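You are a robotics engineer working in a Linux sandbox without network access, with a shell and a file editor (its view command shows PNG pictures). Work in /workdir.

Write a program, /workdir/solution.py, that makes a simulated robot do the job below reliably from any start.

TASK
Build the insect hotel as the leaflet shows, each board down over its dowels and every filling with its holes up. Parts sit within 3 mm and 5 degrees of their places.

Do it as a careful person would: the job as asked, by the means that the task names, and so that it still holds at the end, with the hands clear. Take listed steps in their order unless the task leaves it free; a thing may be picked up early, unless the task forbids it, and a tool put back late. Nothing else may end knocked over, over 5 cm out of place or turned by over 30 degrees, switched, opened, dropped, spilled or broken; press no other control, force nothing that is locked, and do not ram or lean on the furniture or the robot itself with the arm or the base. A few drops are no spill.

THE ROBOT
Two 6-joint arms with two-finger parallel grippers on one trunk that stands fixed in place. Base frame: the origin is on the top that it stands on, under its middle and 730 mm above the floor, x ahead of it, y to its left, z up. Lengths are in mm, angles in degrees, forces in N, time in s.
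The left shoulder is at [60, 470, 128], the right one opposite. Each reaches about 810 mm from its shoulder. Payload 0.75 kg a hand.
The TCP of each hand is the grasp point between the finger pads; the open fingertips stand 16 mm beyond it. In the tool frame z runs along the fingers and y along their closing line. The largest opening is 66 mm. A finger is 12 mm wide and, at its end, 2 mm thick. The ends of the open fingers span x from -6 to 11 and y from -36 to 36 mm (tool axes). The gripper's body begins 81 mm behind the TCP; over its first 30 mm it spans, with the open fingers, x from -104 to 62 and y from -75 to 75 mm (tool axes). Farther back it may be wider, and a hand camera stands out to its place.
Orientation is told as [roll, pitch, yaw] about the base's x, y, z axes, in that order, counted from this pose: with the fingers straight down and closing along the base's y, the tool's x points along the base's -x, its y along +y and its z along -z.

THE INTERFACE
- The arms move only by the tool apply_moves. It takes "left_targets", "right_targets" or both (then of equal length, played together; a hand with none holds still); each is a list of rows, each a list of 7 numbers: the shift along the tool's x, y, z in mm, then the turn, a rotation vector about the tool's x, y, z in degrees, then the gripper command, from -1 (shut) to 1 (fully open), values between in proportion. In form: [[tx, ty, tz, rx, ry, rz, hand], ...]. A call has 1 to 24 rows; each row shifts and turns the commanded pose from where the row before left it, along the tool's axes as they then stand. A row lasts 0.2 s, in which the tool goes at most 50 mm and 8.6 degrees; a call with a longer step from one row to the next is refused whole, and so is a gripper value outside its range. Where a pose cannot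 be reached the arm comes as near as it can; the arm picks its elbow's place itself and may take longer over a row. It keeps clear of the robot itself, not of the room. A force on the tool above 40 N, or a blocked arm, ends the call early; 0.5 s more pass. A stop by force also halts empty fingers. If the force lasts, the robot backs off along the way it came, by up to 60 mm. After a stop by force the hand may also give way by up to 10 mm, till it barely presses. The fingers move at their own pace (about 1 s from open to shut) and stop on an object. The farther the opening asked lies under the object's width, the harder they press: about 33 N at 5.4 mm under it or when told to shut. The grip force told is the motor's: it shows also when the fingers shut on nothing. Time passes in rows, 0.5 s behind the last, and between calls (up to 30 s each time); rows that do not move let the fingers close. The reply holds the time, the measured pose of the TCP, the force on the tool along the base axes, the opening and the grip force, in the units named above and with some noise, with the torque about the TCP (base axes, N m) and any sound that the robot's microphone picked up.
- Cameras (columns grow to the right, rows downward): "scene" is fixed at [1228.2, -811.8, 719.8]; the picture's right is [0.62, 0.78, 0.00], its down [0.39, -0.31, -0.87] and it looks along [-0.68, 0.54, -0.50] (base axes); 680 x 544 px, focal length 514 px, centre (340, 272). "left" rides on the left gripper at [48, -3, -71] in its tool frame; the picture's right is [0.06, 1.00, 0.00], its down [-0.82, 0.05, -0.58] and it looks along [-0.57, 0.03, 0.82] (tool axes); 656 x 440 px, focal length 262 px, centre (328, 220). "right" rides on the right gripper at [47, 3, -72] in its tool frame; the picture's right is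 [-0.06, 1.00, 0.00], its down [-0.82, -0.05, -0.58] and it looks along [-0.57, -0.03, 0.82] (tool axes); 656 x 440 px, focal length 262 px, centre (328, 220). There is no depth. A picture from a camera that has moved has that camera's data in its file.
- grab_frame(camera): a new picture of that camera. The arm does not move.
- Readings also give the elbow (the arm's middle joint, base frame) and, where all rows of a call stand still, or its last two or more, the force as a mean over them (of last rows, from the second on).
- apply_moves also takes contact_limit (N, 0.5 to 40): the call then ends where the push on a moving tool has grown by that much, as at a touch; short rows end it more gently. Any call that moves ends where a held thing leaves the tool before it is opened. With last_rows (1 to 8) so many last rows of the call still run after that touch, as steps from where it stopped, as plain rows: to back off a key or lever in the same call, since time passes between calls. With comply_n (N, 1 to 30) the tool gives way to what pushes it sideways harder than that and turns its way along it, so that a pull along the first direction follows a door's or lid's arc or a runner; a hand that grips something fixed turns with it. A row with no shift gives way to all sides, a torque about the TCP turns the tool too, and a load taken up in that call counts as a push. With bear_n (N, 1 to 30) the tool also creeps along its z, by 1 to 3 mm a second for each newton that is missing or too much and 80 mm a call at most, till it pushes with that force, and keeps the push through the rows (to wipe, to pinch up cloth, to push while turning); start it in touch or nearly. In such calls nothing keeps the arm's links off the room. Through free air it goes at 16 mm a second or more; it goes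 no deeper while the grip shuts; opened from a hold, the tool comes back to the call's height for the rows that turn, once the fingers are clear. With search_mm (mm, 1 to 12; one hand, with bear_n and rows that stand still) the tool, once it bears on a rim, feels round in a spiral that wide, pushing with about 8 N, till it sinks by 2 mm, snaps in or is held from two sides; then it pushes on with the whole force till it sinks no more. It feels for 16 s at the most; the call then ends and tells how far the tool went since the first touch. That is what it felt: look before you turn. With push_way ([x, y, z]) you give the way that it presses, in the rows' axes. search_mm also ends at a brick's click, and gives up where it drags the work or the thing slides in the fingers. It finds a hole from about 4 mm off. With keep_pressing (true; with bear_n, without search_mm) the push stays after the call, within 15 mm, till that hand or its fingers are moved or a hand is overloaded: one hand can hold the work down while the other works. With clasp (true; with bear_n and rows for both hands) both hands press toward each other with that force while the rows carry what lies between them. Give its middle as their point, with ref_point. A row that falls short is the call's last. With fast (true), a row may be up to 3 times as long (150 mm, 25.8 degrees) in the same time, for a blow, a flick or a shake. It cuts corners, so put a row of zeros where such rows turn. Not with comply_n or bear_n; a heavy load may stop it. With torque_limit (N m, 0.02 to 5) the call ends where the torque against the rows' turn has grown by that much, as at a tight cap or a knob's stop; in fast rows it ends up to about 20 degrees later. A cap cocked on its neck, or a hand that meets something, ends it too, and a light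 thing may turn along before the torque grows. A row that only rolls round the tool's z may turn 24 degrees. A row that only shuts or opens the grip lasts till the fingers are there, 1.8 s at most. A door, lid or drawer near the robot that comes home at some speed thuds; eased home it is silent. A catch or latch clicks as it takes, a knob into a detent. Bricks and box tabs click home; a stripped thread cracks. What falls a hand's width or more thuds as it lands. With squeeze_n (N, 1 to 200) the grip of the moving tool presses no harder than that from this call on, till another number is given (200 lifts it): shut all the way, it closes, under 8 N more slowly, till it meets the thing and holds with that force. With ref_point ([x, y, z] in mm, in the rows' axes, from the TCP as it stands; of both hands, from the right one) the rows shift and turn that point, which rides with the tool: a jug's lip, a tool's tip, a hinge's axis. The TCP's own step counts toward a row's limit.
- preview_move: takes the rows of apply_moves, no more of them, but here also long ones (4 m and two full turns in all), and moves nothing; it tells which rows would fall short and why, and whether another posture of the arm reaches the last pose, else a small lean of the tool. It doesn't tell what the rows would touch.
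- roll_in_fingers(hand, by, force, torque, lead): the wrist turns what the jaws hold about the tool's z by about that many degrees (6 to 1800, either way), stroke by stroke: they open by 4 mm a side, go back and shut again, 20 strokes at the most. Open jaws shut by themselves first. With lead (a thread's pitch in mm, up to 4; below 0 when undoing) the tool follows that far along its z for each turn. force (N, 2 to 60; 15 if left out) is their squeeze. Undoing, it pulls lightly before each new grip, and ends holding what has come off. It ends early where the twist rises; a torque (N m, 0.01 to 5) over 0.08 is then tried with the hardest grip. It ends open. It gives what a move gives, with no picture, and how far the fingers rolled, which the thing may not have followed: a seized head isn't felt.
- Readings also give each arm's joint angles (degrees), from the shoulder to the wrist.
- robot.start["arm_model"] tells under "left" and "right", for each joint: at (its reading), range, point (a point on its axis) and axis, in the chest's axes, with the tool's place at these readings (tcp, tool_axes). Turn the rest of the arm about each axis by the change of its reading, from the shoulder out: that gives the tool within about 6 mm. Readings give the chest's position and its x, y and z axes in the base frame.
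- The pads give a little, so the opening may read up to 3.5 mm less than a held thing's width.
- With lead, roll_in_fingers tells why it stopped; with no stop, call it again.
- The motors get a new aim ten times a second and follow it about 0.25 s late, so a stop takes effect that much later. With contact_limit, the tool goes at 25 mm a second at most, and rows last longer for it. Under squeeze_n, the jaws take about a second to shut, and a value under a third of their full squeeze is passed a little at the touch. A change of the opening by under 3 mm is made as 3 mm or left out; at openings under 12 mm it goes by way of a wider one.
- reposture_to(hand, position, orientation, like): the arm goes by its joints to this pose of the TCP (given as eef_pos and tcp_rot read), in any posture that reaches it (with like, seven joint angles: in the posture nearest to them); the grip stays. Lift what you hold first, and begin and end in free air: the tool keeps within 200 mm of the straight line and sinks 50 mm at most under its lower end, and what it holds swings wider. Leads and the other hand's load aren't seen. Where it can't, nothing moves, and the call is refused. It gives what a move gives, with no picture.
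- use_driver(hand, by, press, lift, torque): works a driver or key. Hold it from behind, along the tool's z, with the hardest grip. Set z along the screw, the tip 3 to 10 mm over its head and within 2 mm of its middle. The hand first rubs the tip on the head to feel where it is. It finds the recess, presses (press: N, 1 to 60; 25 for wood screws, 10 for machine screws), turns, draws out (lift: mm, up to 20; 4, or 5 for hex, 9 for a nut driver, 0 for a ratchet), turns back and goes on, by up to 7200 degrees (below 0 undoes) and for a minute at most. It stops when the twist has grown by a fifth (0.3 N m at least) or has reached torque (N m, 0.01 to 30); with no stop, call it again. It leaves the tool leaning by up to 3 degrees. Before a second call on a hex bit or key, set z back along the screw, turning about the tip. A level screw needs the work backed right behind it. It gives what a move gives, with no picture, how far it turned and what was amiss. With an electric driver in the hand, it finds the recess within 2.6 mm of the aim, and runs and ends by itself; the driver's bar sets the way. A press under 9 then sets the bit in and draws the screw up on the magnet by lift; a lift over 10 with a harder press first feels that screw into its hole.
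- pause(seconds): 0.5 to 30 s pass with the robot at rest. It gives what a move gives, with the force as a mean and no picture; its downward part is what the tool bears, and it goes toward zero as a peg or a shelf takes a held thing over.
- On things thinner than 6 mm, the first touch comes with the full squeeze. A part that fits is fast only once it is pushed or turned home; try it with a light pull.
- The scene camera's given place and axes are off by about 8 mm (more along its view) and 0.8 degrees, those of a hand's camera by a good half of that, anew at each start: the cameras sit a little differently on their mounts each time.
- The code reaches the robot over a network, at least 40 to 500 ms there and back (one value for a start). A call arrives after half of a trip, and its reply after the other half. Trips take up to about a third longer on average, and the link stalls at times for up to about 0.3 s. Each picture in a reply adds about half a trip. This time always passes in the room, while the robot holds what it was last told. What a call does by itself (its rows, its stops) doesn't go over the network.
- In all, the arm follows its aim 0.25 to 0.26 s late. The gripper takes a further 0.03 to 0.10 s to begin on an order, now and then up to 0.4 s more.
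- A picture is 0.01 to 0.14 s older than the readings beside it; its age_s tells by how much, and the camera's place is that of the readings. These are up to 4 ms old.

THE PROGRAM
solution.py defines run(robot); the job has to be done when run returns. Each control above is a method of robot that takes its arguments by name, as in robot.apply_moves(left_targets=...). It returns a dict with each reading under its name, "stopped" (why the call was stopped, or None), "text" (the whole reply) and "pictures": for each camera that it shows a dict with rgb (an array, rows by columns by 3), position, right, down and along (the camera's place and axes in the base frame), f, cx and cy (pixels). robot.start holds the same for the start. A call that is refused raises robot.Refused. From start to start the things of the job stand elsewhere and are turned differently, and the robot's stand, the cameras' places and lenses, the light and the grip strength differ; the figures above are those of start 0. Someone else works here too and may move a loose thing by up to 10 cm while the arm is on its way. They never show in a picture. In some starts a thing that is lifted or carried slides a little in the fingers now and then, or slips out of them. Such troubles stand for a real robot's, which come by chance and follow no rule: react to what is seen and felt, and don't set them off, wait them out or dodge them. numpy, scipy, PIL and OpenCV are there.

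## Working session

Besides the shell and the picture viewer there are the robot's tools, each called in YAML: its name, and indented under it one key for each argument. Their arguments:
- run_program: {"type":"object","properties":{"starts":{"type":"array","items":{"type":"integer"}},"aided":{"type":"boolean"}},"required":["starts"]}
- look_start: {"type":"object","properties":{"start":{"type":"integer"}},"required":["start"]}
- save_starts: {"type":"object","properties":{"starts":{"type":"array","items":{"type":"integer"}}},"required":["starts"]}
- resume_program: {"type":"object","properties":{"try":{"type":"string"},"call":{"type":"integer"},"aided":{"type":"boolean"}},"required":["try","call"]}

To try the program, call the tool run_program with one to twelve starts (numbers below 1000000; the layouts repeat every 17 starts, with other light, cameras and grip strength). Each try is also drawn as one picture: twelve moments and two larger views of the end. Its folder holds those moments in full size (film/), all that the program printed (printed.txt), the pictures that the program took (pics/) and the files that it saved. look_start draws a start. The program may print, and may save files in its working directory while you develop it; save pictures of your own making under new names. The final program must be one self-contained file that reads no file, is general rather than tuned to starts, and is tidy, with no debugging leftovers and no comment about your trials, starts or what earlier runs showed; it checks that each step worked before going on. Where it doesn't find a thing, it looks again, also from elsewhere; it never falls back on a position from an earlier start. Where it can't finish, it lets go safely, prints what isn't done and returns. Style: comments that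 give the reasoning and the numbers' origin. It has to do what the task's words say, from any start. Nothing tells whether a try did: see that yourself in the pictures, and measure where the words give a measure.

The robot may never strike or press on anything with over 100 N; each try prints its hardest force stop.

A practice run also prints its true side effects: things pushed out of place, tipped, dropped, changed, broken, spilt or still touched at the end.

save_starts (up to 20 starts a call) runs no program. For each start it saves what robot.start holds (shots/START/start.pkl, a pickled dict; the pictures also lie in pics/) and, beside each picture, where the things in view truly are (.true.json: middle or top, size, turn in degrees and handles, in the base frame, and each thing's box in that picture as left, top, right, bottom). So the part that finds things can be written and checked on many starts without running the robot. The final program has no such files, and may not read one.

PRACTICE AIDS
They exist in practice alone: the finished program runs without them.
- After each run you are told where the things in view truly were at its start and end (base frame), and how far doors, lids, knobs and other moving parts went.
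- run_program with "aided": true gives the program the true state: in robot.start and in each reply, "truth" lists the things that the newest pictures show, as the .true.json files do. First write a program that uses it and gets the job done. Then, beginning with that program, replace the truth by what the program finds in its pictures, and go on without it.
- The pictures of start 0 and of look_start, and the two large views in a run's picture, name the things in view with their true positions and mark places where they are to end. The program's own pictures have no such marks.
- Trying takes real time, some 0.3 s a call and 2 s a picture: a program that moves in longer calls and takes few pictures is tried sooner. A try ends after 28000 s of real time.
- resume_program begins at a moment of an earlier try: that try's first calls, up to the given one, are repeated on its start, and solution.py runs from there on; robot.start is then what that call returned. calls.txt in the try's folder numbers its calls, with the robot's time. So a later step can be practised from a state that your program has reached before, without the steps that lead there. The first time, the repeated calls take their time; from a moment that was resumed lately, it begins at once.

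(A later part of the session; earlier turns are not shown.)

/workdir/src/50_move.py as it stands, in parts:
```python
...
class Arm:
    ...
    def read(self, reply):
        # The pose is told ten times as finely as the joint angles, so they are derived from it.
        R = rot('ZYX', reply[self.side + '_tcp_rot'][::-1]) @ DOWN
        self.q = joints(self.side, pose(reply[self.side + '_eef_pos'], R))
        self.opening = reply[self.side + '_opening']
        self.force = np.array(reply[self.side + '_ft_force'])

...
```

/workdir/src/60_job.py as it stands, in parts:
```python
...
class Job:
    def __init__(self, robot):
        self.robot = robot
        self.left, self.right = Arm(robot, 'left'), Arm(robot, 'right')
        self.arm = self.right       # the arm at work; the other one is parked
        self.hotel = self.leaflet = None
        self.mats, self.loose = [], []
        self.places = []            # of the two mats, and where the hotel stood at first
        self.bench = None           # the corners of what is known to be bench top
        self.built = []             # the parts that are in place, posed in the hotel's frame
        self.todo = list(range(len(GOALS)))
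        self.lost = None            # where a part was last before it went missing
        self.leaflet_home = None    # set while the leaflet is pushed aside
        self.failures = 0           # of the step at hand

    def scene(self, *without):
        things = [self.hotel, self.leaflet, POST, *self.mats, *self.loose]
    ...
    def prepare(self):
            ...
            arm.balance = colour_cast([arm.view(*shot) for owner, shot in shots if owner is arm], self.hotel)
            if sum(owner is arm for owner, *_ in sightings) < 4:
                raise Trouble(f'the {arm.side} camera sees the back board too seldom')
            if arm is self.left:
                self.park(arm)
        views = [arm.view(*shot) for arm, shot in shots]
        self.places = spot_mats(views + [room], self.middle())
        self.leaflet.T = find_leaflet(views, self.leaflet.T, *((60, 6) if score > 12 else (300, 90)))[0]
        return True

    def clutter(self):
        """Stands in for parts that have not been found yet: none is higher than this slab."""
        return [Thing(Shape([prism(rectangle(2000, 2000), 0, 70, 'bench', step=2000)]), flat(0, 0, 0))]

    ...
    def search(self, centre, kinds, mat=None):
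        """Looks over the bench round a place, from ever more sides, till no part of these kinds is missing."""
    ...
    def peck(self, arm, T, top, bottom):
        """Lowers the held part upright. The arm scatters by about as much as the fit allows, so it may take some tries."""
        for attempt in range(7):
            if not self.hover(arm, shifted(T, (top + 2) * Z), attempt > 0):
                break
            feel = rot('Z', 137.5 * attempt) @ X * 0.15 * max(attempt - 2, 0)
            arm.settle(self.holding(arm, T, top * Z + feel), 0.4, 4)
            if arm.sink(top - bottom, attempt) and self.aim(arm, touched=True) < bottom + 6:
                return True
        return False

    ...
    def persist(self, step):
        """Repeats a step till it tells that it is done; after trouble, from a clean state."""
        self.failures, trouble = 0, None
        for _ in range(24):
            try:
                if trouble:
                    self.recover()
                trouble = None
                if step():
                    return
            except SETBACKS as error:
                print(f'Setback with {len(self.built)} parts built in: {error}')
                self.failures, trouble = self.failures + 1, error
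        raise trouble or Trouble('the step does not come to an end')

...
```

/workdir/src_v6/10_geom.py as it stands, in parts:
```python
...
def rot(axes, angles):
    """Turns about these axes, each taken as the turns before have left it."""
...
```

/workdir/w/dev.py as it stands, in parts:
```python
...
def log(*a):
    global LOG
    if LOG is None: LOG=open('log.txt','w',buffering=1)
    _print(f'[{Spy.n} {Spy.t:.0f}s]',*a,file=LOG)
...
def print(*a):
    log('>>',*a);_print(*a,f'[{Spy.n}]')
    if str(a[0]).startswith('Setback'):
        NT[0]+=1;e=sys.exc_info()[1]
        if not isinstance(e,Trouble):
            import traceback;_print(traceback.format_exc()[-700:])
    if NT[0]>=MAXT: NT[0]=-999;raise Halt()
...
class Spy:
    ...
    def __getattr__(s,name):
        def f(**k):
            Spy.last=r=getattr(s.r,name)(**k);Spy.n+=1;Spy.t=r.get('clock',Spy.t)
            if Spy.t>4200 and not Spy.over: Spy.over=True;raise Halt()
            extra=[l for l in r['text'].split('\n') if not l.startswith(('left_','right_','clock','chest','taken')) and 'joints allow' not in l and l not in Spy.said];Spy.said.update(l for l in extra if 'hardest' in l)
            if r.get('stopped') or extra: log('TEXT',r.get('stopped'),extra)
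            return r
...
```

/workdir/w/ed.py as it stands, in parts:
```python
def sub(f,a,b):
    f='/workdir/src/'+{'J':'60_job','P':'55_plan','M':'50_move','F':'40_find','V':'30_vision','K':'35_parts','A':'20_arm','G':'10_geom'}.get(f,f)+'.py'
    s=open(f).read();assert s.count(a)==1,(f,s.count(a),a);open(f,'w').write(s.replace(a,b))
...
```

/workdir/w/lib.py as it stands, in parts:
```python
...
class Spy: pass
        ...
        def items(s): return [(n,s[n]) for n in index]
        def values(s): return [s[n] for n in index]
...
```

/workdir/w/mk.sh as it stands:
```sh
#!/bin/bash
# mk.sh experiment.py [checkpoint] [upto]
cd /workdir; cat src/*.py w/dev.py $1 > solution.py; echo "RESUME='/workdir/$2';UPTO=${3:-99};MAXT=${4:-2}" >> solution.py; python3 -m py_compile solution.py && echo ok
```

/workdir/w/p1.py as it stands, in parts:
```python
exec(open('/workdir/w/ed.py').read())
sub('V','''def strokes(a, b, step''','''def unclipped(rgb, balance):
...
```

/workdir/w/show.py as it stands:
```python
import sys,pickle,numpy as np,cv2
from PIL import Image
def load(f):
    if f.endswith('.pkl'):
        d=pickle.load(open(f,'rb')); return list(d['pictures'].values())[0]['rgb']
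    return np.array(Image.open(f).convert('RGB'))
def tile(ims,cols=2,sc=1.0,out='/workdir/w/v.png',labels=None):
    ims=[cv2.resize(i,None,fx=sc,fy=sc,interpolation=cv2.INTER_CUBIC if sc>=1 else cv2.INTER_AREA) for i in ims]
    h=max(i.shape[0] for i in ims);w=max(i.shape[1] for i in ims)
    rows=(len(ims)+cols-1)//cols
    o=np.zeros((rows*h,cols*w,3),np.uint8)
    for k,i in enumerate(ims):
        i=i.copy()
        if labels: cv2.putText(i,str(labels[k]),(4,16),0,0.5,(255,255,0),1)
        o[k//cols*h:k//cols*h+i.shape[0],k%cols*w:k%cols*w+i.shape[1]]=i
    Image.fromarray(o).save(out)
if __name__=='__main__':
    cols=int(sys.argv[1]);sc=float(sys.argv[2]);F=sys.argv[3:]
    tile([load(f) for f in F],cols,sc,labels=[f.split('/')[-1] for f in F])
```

```bash
cd /workdir; cat > w/pk.py <<'E'
import re,sys,glob
for d in sorted(glob.glob('/workdir/runs/'+sys.argv[1]+'_start*')):
    out=[];n=0;k=None
    for l in open(d+'/log.txt'):
        if re.search(r'sink 12.0',l): n+=1
        m=re.search(r'STEP advance (\d+)',l)
        if m:
            if int(m[1])>0 and int(m[1])<10: out.append(n)
            n=0
    print(d[-8:],out)
E
python3 w/pk.py 038; cd runs/038_start213/ov; ls | grep -E "^0(447|455|561|613|627)"; cd /workdir; python3 w/show.py 2 1 $(ls runs/038_start213/ov/0447* | head -2) $(ls runs/038_start213/ov/0489* | head -2); grep -n -E "sink|AIM|>>|STEP|TAKE" runs/038_start213/log.txt | awk -F'[[ ]' '$2>635 && $2<760' | cut -c1-130 | tail -12
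```

```text
start204 [1, 1, 1, 2, 1, 1, 1, 1, 1]
start205 [1, 3, 1, 1, 1, 1, 1, 1, 1]
start206 [1, 1, 2]
start208 [1, 2, 1, 1, 4, 1, 1, 1, 1]
start210 [1, 1, 1, 1, 3, 6, 1, 1, 2]
start213 [1, 3, 1, 2, 7, 41, 1, 1, 1]
start214 [1, 1, 1, 1, 1, 2, 1, 5, 2]
start215 [1, 2, 2]
start216 [1, 1, 1, 2, 1, 1, 1, 1, 1]
start217 [1, 1, 1, 1, 2, 1, 1, 1, 1]
start219 [1, 1, 3, 1, 1, 1, 2, 1, 2]
start220 [1, 1, 4, 1, 1, 2, 1, 1, 2]
0447_3.jpg
0447_4.jpg
0455_5.jpg
0455_6.jpg
0561_7.jpg
0561_8.jpg
0613_0.jpg
0613_1.jpg
0627_4.jpg
0627_5.jpg
902:[720 1257s] AIM foot [ 0.1 -0.6 18.2] up [-0.   1.5] yaw 0.0 max 18.8
907:[727 1270s] r sink 12.0 True [ 0.7  2.8 -2.7  0.9 -0.1 -0.3] F [ 1.3 -1.2 10.1]
910:[728 1270s] AIM foot [ 3.4  4.2 12.2] up [-0.5  0.2] yaw 0.0 max 12.4
914:[730 1272s] AIM foot [-0.  -1.8 19.1] up [0.2 0.1] yaw 0.1 max 19.2
919:[737 1284s] r sink 12.0 True [ 0.7  0.6 -4.1  0.9 -0.  -0.5] F [ 2.3 -1.1 11.3]
922:[738 1284s] AIM foot [ 2.7  3.6 12.3] up [-0.5  0.3] yaw -0.6 max 12.5
931:[742 1291s] AIM foot [ -1.5 -41.7  85.6] up [ 0.3 -0.6] yaw 0.6 max 85.9
936:[745 1294s] AIM foot [-0.1  1.8 61.6] up [ 0.4 -3.5] yaw -0.1 max 63.3
940:[750 1304s] r sink 8.0 True [ 0.4 -0.3 -7.6 -0.   0.1 -0.1] F [1.2 0.9 2.3]
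944:[752 1307s] AIM foot [ 0.8 -5.1 42.4] up [0.  0.2] yaw 0.8 max 42.6
948:[754 1312s] AIM foot [ 0.7  1.7 18.7] up [-0.1 -0. ] yaw 0.3 max 18.7
952:[759 1321s] r sink 12.0 False [ 0.5  1.4 -2.6  0.6  0.  -0.2] F [ 2.8 -0.1  8.3]
```

View /workdir/w/v.png

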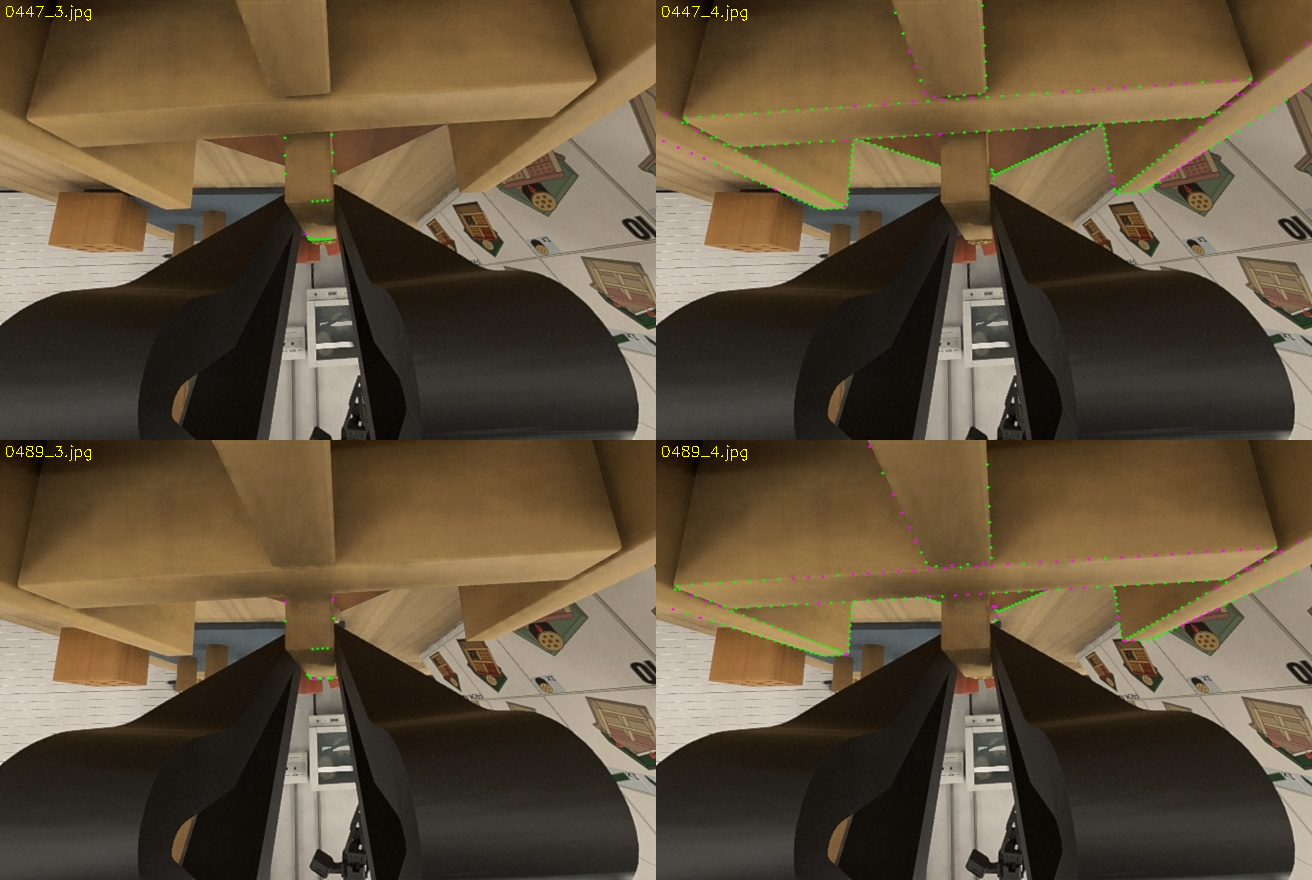

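```bash
cd /workdir; cat > w/bias.py <<'E'
import re,sys,glob,numpy as np
B={}
for d in sorted(glob.glob('/workdir/runs/'+sys.argv[1]+'_start*')):
    L=open(d+'/log.txt').read().split('\n');k=0;out={}
    for i,l in enumerate(L):
        m=re.search(r'STEP advance (\d+)',l)
        if m: k=int(m[1])
        if 'sink 12.0 True' in l and k<9:
            a=next(x for x in L[i:] if 'AIM' in x);v=np.array(re.search(r'foot \[(.*?)\]',a)[1].split(),float)
            if v[2]<8: out[k]=v[:2];B.setdefault(k,[]).append(v[:2])
    print(d[-8:],' '.join(f'{v[0]:+.1f},{v[1]:+.1f}|' for v in out.values()))
for k,v in B.items(): print(k,np.mean(v,0).round(2),np.std(v,0).round(2))
E
python3 w/bias.py '03[48]'
```

```text
_start34 +0.1,-0.3| -0.3,+0.3|
_start35 +0.2,-0.4| +0.0,-0.3| +0.9,-0.3| +1.0,+0.2| -0.3,-0.3| +0.3,-0.4| -0.0,-0.2| -0.8,+0.0| +0.4,-0.5|
_start37 -0.2,-0.4| -0.2,-0.8| +1.9,+0.6| -1.2,+0.3| -0.1,+0.6| -0.3,-0.5| -0.3,-0.3| -0.3,+0.2| +0.2,-0.3|
_start38 +0.5,+0.6| +0.6,-0.6| +0.8,+0.3| -0.3,+0.0| +0.1,-1.9| -0.1,+0.0| +1.3,-0.1| -0.2,+0.2| +0.2,+0.3|
_start40 -0.2,+0.1| +0.2,+0.5| -0.8,+0.3| +0.6,-0.0| +0.6,+3.0| -0.3,+1.4| -0.5,-0.3| -0.6,+0.0| -0.1,-0.7|
_start41 -0.1,+1.0| -0.2,-0.7| -0.8,+0.6| -2.5,+0.4| +0.5,-2.1| +0.4,-0.3| -0.0,-0.3| -0.7,-0.4| +0.1,-0.6|
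_start42 -0.2,+0.5| -0.1,-0.6| +1.5,+0.3| +0.2,+0.4| +0.4,+0.3| +0.2,-0.4| +0.2,+0.0| +0.5,+0.4| +0.5,-0.5|
_start43 +0.3,-0.1| +0.1,+0.6| -0.6,+0.3| -0.4,-0.1| -0.2,-1.1| +0.0,+1.9| -1.6,+0.1| +0.1,+0.4| -0.2,+2.0|
_start44 +0.4,-0.7| -0.2,+0.5| +1.3,+0.1| +0.6,+0.1| -0.5,+3.3| +0.6,+1.1| -0.1,+0.1| -0.6,+0.0|
_start46 -0.1,-0.4| +0.1,-0.1| +1.7,-0.1| -1.9,+0.0| -0.2,-0.0| +0.4,+0.5| +0.6,+0.3| -0.1,+0.3| +2.4,-2.1|
_start48 +0.4,+0.1| -0.1,+0.4| +2.4,-0.0| -2.1,-0.8| +0.1,-0.0| +0.3,+1.3| -0.1,-0.1| -0.5,+0.1| +0.2,-1.2|
_start49 +0.3,+0.0| -0.3,-0.0| +1.6,+0.5| -1.3,-0.4| -0.7,+2.4| -0.5,+0.5| -1.6,+0.1| +0.1,-0.0| +0.5,-1.0|
start204 -0.4,+0.1| +0.3,-0.4| +0.3,-0.7| -0.4,-0.0| -0.7,-1.0| +0.1,+0.7| +0.1,-0.2| +0.2,-0.2| -0.1,+0.3|
start205 +0.0,+0.0| -0.3,-0.1| -2.5,+1.0| +1.0,-0.6| -0.3,+1.7| -0.3,-0.0| -0.5,+0.0| -0.4,-0.1| -0.2,+0.2|
start206 +0.3,-0.2| +0.3,-0.6| +1.0,+0.5|
start208 +0.3,+0.4| -0.1,-0.3| +0.5,+0.2| -0.5,-0.5| +0.4,+0.3| +0.1,+0.1| -0.1,+0.4| -0.4,+0.1| -1.3,+0.8|
start210 +0.3,-0.3| -0.3,+0.7| +0.6,+0.9| +2.0,-0.5| -0.2,+2.6| +0.2,+1.4| +0.1,+0.3| -0.0,+0.2| -1.1,+0.8|
start213 -0.3,-0.1| +0.3,+0.5| +0.4,+0.1| -1.0,-0.4| -0.9,-0.2| -0.4,+2.3| +0.3,+0.2| +0.1,+0.3| +7.4,-7.8|
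start214 -0.3,-0.2| +0.0,+0.1| +2.2,+0.5| +3.5,-0.1| -0.2,+2.7| -0.5,+0.7| -0.1,-0.1| -0.4,+0.3| +1.8,-2.3|
start215 +0.1,-0.2| +0.4,-0.5| +1.4,+0.5|
start216 -0.1,+0.1| +0.5,-0.2| -0.7,+0.3| -1.6,-0.2| -0.3,-0.2| -0.0,-0.6| -0.5,-0.3| -0.7,-0.4| -0.3,-1.0|
start217 -0.4,-0.1| +0.1,+0.2| +2.0,+0.5| -2.6,+0.2| -0.0,+4.9| -0.3,+2.3| +0.5,+0.2| +0.2,+0.0| +0.6,+0.3|
start219 -0.2,-0.0| -0.2,+0.8| +1.4,-0.2| +1.5,-0.5| -0.8,+2.0| -0.4,+0.3| +0.4,+0.2| -0.1,-0.0| -0.0,-1.0|
start220 +0.3,-0.3| -0.3,-0.1| +1.0,+1.0| +0.3,+0.4| +0.2,+1.3| -0.1,-0.1| +0.2,+0.2| -0.6,+0.1| -0.4,+0.6|
0 [ 0.04 -0.03] [0.28 0.36]
1 [ 0.01 -0.03] [0.27 0.47]
2 [0.76 0.31] [1.16 0.4 ]
3 [-0.24 -0.1 ] [1.52 0.35]
4 [-0.15  0.87] [0.42 1.79]
5 [-0.03  0.58] [0.32 0.89]
6 [-0.08  0.01] [0.64 0.22]
7 [-0.25  0.07] [0.36 0.22]
8 [ 0.53 -0.68] [1.77 1.91]
```

```bash
cd /workdir; cat > /tmp/p.py <<'E'
exec(open('/workdir/w/ed.py').read())
sub('J',"""            feel = rot('Z', 137.5 * attempt) @ X * 0.15 * max(attempt - 2, 0)
""","""            # A foot that is hidden may be measured 2 mm off, so further tries spread out like a sunflower's seeds.
            feel = rot('Z', 137.5 * self.pecks) @ X * 0.4 * math.sqrt(max(self.pecks % 28 - 2, 0))
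""")
sub('J',"""                return True
        return False

    def guide(""","""                return True
            self.pecks += 1
        return False

    def guide(""")
sub('J',"""        self.failures = 0           # of the step at hand
""","""        self.failures = 0           # of the step at hand
        self.pecks = 0              # how often the part at hand has missed its place
""")
sub('J',"self.failures, trouble = 0, None","self.failures, self.pecks, trouble = 0, 0, None")
E
python3 /tmp/p.py; grep -h "Setback.*held thing left" runs/0[23]*/printed.txt | sed -E 's/Setback with ([0-9]+) parts.*the (left|right) arm.*/\1 \2/' | sort -n | uniq -c; cat w/e6.py; cat src/40_find.py | sed -n 150,366p
```

```text
      4 0 right
      1 3 right
      1 6 right
      1 8 right
      1 12 left
# drop test: lets the held part fall at a random moment of its way
import zlib
DROP=dict(left=None,done=set(),rng=None,job=None)
_send=Arm.send
def send(s,aims,**k):
    if s.held and DROP['left'] is not None and sys._getframe(2).f_code.co_name!='rise':
        if len(aims)>DROP['left']:
            n=DROP['left'];DROP['left']=None
            if n: _send(s,aims[:n],**k)
            s.gap=min(WIDE,s.opening+12);_send(s,(list(aims[n:])+[aims[-1]]*3)[:3],**k);s.gap=0;_send(s,[s.aim])
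            s.way,s.aim=np.zeros(6),s.q.copy();log('DROPPED',s.held.kind,s.T[:3,3]);_print('dropped',s.held.kind,s.T[:3,3].round(),Spy.n)
            raise Trouble('dropped')
        DROP['left']-=len(aims)
    return _send(s,aims,**k)
Arm.send=send
_take2=Job.take
def take2(s,arm,part,g,k):
    DROP['left']=None;_take2(s,arm,part,g,k);n=len(s.built)
    rng=np.random.default_rng(int(abs(s.places[2][0])*1000)+n)
    if n not in DROP['done'] and rng.random()<PDROP: DROP['left']=int(rng.integers(0,42))
    DROP['done'].add(n)
Job.take=take2
PDROP=0.6
_recover=Job.recover
def recover(s): save(s);_recover(s)
Job.recover=recover
_search=Job.search
def search(s,*a,**k):
    n=Spy.n;_search(s,*a,**k);log('SEARCHED',n,a[0],dict(s.missing(SIZES)));save(s)
    if 'truth' in Spy.last: log('TRUTH',[(t['name'][6:],t['centre'],t.get('tilt')) for t in Spy.last['truth'] if t.get('tilt',0)>5])
    log('BELIEF',[(t.kind,place(t.T,SIZES[t.kind][2]/2*Z).round().tolist(),round(np.degrees(np.arccos(t.T[2,2])))) for t in s.loose if t.T[2,2]<.99])
Job.search=search
_set=Job.set_down
def set_down(s,arm,T): log('SETDOWN',T[:3,3],T[:3,2],'way',(T@inv(arm.held.T))[:3,2]);_set(s,arm,T);save(s)
Job.set_down=set_down
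_stir=Job.stir
def stir(s,p): print('STIR',p.kind);_stir(s,p)
Job.stir=stir
def run(robot):
    job,new=start(robot);t0=time.process_time()
    try:
        if not new:
            job.leaflet.shape=LEAFLET
            if job.arm.held or job.arm.gap==0: job.recover()
        job.build()
    except SETBACKS as e: _print("FAILED",e)
    except Halt: _print('HALT',len(job.built));return
    try: _print('END',len(job.built),job.finish(),'calls',Spy.n,'cpu',round(time.process_time()-t0))
    except Halt: _print('HALT in finish')
def fit_fingers(picture, mount, gap):
    """How the camera truly sits on the tool, from the outline of the fingers."""
    high = pose(1000 * Z)
    view, fingers = View(picture, high @ mount), Thing(finger_edges(gap), high)
    points, _, across, change = view.marks(fingers, [])
    light = cv2.GaussianBlur(tint(view.rgb)[..., 2], (0, 0), 2.5)
    slope = np.dstack([cv2.Sobel(light, cv2.CV_32F, *d) for d in ((1, 0), (0, 1))])
    sideways = np.arange(-10, 10.1, 0.8)
    shifts = np.stack(np.meshgrid(sideways, sideways, np.arange(-20, 21, 2)), -1).reshape(-1, 3) @ mount[:3, :3].T
    uv = view.project(place(high, points) + shifts[:, None])[0]
    score = np.clip((sample(slope, uv) * across).sum(2) * np.sign(change[:, 2]), -0.15, 0.15).mean(1)
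    fingers.T = shifted(high, shifts[score.argmax()])
    fit = Fit(fingers, [view], [], (5, 5, 5, 0.4, 0.4, 0.4), (6, 4, 2.5), prior=high)
    fit.T = inv(view.T) @ fit.T
    return fit


def whitener(info, shift, angle):
    """Scales a twist to units of its error, given a fit's information and what the model leaves out."""
    covariance = inv(info + 1e-4 * np.eye(6)) + np.diag(np.repeat([shift, angle], 3)**2)
    return inv(np.linalg.cholesky(covariance))


def calibrate(arms, sightings, hotel):
    """Sets the arms' joint offsets and camera mounts so that all sightings of the hotel agree.

    A sighting is (arm, joint readings, the hotel's pose in the camera's frame, information).
    Returns the hotel's pose.
    """
    scales = [whitener(info, 0.5, 0.12) for *_, info in sightings]
    finger_scales = [whitener(arm.fingers.info, 0.1, 0.02) for arm in arms]

    def unpack(x):
        for arm, part in zip(arms, x[3:].reshape(-1, 12)):
            arm.offsets, arm.mount = part[:6], nudged(MOUNT[arm.side], part[6:])
        return flat(*x[:3])

    def misfits(x):
        T = unpack(x)
        rows = [scale @ offset(seen, inv(arm.pose_at(q) @ arm.mount) @ T)
                for (arm, q, seen, _), scale in zip(sightings, scales)]
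        rows += [scale @ offset(arm.fingers.T, inv(arm.mount)) for arm, scale in zip(arms, finger_scales)]
        # The readings are some degrees off, the mounts some millimetres and tenths of a degree.
        return np.r_[np.ravel(rows), (x[3:].reshape(-1, 12) / ([2] * 6 + [2.6, 2.6, 5] + [0.35] * 3)).ravel()]

    x = np.r_[hotel[:2, 3], bearing(hotel[:, 0]),
              np.ravel([np.r_[arm.offsets, offset(MOUNT[arm.side], arm.mount)] for arm in arms])]
    best = least_squares(misfits, x, loss='soft_l1', f_scale=2, max_nfev=25).x
    if abs(best[3:].reshape(-1, 12)[:, :6]).max() > 12:
        unpack(x)
        raise Trouble('the views of the back board do not agree')
    return unpack(best)


def overlap(a, b):
    """How far two things reach into each other."""
    def core(thing):
        solid = thing.shape.solids[0]
        return place(thing.T, np.concatenate([solid.centre + k * (solid.edges[::3, 0] - solid.centre) for k in (0.5, 1)]))
    if norm(a.T[:2, 3] - b.T[:2, 3]) > a.shape.extent + b.shape.extent:
        return -100.0
    return max(depth_in([a], core(b)).max(), depth_in([b], core(a)).max())


def leeway(T, shift, lean, yaw):
    """How far a thing at rest may be off, told in its own axes, whichever way up it is."""
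    return np.r_[abs(T[:3, :3].T)**2 @ (shift, shift, 0.75 * shift), abs(T[:3, :3].T)**2 @ (lean, lean, yaw)]


def hole_worth(thing, views, others):
    """How well a part's holes show where they should. From afar they are easily missed, so one outweighs three."""
    dark = np.concatenate([view.holes(thing, others) for view in views])
    return 13 * dark.sum() - 3 * len(dark)


class Reading:
    """One explanation of what stands at a place, judged in each picture by its edges, its holes and its colour."""

    def __init__(self, kind, T, views, others):
        self.thing = thing = Thing(SHAPES[kind], T, kind)
        lean, doubt = (1.5, 0) if kind in BOARDS else (5, 0.4)
        thing.T = Fit(thing, views, others, leeway(T, 4, lean, 4), (5, 3, 2), doubt=doubt).T
        # The cameras' places are a little off, each in its own way.
        fits = [Fit(thing, [view], others, (1, 1, 1, 0.3, 0.3, 0.3), (3, 2), doubt=doubt) for view in views]
        found = np.concatenate([fit.found for fit in fits])
        self.count = sum(fit.count for fit in fits)
        self.share = len(found) / max(self.count, 1)
        # A filling's colour is within one unit of its paint; a board takes on too much of its neighbours' to tell.
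        if kind not in BOARDS:
            mismatch = np.median(np.concatenate([view.colouring(thing, others) for view in views] + [[2]]))
            self.share -= 0.25 * max(mismatch - 0.6, 0)
        self.holes = hole_worth(thing, views, others)
        self.worth = (2 * self.share - 1) * self.count + self.holes
        # Boards of a colour differ in nothing but their length, so both ends have to show.
        whole = all((found[:, 0] * end > 0.45 * SIZES[kind][0]).sum() > 3 for end in (1, -1)) or kind not in BOARDS
        self.foot = place(thing.T, thing.shape.solids[0].points)[:, 2].min()
        self.good = self.share > 0.62 and self.count > 40 and whole and self.foot > -11


def righted(reading, views, others):
    """The same reading turned over, if the holes then tell clearly better."""
    thing = reading.thing
    if reading.share < 0.35 or not len(thing.shape.holes):
        return reading
    options = [Reading(thing.kind, thing.T @ flip, views, others) for flip in flips(thing.kind) if reading.holes < 60]
    options = [option for option in options if option.holes > reading.holes + 4 and option.share > reading.share - 0.2]
    return max(options, key=lambda option: option.worth + option.holes, default=reading)


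def readings(stance, T, views, others):
    """The best explanation by a stance: any way round, and if need be leaning, as on a mat's edge."""
    options = [Reading(stance.kind, T @ stance.rests[0], views, others)]
    if stance.upright and stance.kind not in BOARDS and 0.3 < options[0].share < 0.85:
        options += [Reading(stance.kind, twisted(T, np.r_[0, 0, 0, T[:3, :2] @ way], place(T, stance.height * Z)), views, others)
                    for way in circle(14, 4)]
    return righted(max(options, key=lambda reading: reading.worth), views, others)


def survey(views, wanted, known, centre, span, stances=STANCES):
    """Finds up to wanted[kind] parts of each kind that are not among the known things."""
    plan, maps, guesses = Plan(centre, span, 2), {}, []
    mats = [thing for thing in known if thing.kind == 'mat']
    solid = [thing for thing in known if thing.kind != 'mat']
    for stance in stances:
        for ground in (0, MAT) if wanted.get(stance.kind) else ():
            key = tuple(stance.tint), ground + stance.height
            if key not in maps:
                maps[key] = evidence(plan, views, stance, ground)
            for score, x, y, yaw in spot(plan, maps[key], stance, 24):
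                on_mat = depth_in(mats, [(x, y, MAT / 2)])[0] > 0 or depth_in(mats, place(
                    flat(x, y, yaw), np.c_[stance.outline, [MAT / 2] * len(stance.outline)])).mean() > 0
                if not mats or on_mat == (ground > 0):
                    T = flat(x, y, yaw, ground)
                    guesses.append((score, stance, T, Thing(SHAPES[stance.kind], T @ stance.rests[0])))
    guesses = [g for g in sorted(guesses, key=lambda g: -g[0]) if all(overlap(g[3], thing) < 6 for thing in solid)]
    found, patience = [], 30
    while guesses and patience:
        # The best guess competes with those that would take its place.
        first = guesses[0]
        rivals = [g for g in guesses if g[0] > 0.5 * first[0] and overlap(g[3], first[3]) > 4][:5]
        guesses = [g for g in guesses[1:] if all(g is not rival for rival in rivals)]
        options = [readings(stance, T, views, found + known) for _, stance, T, _ in rivals]
        options = [r for r in options if r.good and r.foot < MAT + 10 and all(overlap(r.thing, o) < 2.5 for o in found + solid)]
        if options:
            # Where the pictures leave it open, a part is taken to stand upright.
            reading = max(options, key=lambda r: r.worth + 0.15 * r.count * r.thing.T[2, 2])
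            found.append(reading.thing)
            guesses = [g for g in guesses if overlap(g[3], reading.thing) < 4]
        patience -= not options
        if all(sum(thing.kind == kind for thing in found) >= n for kind, n in wanted.items()):
            break
    return found


def find_leaflet(views, guess, span, swing):
    """The pose, so near to a guess, at which the leaflet's outline has white inside and wood outside; and its score."""
    rims = []
    for way, depth in ((LEAN, 300), (-X, 190)):
        rims += [(y * Y + h * way, way * np.sign(1 - 2 * bool(h))) for y in np.linspace(-190, 190, 8) for h in (0, depth)]
        rims += [(y * Y + h * way, -np.sign(y) * Y) for y in (-210, 210) for h in np.arange(20, depth, 45)]
    points, inward = np.swapaxes(rims, 0, 1)
    maps = []
    for view in views:
        white = (unlike(view.tints, 'card') < 2.2) & (view.tints[..., 2] > PAINT['bench'][2] - 0.15)
        maps.append([cv2.GaussianBlur(np.float32(mask), (0, 0), 1.2) for mask in (white, unlike(view.tints, 'bench') < 1.5)])
    T = guess
    for reach, cell, angle, step, gap in ((span, 12, swing, 3, 15), (15, 3, 3, 1, 6 + span / 50)):
        spots, found = np.pad(Plan(T[:2, 3], reach, cell).xy.reshape(-1, 1, 2), ((0, 0), (0, 0), (0, 1))), []
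        for yaw in bearing(T[:, 0]) + np.arange(-angle, angle + 0.1, step):
            # Where the pictures tell nothing, the guess holds.
            score = -(norm(spots[:, 0] - guess[:3, 3], axis=1) + 3 * abs(wrap(yaw - bearing(guess[:, 0])))) * 5 / span
            for view, (white, wood) in zip(views, maps):
                (inner, depth), (outer, _) = (view.project(spots + place(flat(0, 0, yaw), points + k * inward)) for k in (gap, -gap))
                votes = sample(white, inner) * sample(wood, outer) - 0.5 * sample(wood, inner)
                score = score + (votes * view.shows(inner, depth)).sum(1)
            found.append((score.max(), flat(*spots[score.argmax(), 0, :2], yaw)))
        score, T = max(found, key=lambda f: f[0])
    return T, score


def scan(thing, views, others, spread, wide, doubt):
    """The best few of many poses around a thing's own, each drawn to the edges next to it.

    To be quick, the marks are taken to move in proportion to the twist.
    """
    reach, rows = 40, []
    for view in views:
        points, uv, across, change = view.marks(thing, others, doubt > 0)
        if len(points):
            rows.append((Fit.misses(thing.T, view, points, uv, across)[1], *view.edges(uv, across, change, reach, doubt)))
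    if not rows:
        return []
    slopes, places, score = map(np.concatenate, zip(*rows))
    marks, random, pull = np.arange(len(slopes)), np.random.default_rng(0), np.diag(0.6**2 / np.square(spread))
    twists = random.normal(size=(200, 6)) * np.geomspace(0.5, wide, 200)[:, None] * spread
    for radius in (8, 8, 4, 4, 2, 2, 1):
        near = np.arange(-2 * radius, 2 * radius + 1)
        windows = np.lib.stride_tricks.sliding_window_view(np.pad(score, ((0, 0), (2 * radius,) * 2)), len(near), 1)
        windows = windows * np.exp(-0.125 * (near / radius)**2)
        moves = twists @ slopes.T
        at = np.clip(2 * (moves + reach), 0, 4 * reach).round().astype(int)
        found = credit(windows.max(2)[marks, at])
        miss = places[marks, np.clip(at + near[windows.argmax(2)[marks, at]], 0, 4 * reach)] - moves
        weights = found / (1 + (2 * miss / radius)**2)
        info = np.einsum('kn,nij->kij', weights, slopes[:, :, None] * slopes[:, None], optimize=True) + pull
        twists += np.linalg.solve(info, ((weights * miss) @ slopes - twists @ pull)[..., None])[..., 0]
    worth, best = weights.sum(1) - surprise(twists, spread), []
    while len(best) < 2 and np.isfinite(worth.max()):
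        best.append(twists[worth.argmax()])
        worth[abs((twists - best[-1]) @ slopes.T).max(1) < 4] = -np.inf
    return [nudged(thing.T, twist) for twist in best]


def surprise(twists, spread):
    """How many marks it takes to believe that a thing has moved so."""
    return 1.5 * np.log(1 + np.square(twists / np.array(spread)).sum(-1))
```

```bash
cd /workdir; sed -i 's/rng.random()<PDROP:/rng.random()<(0.12 if n<9 else 0.4):/' w/e6.py; sed -i 's/Spy.t>4200/Spy.t>globals().get("TMAX",4200)/' w/dev.py; echo "TMAX=5200" >> w/e6.py; bash w/mk.sh w/e6.py none 99 26
```

```text
ok
```

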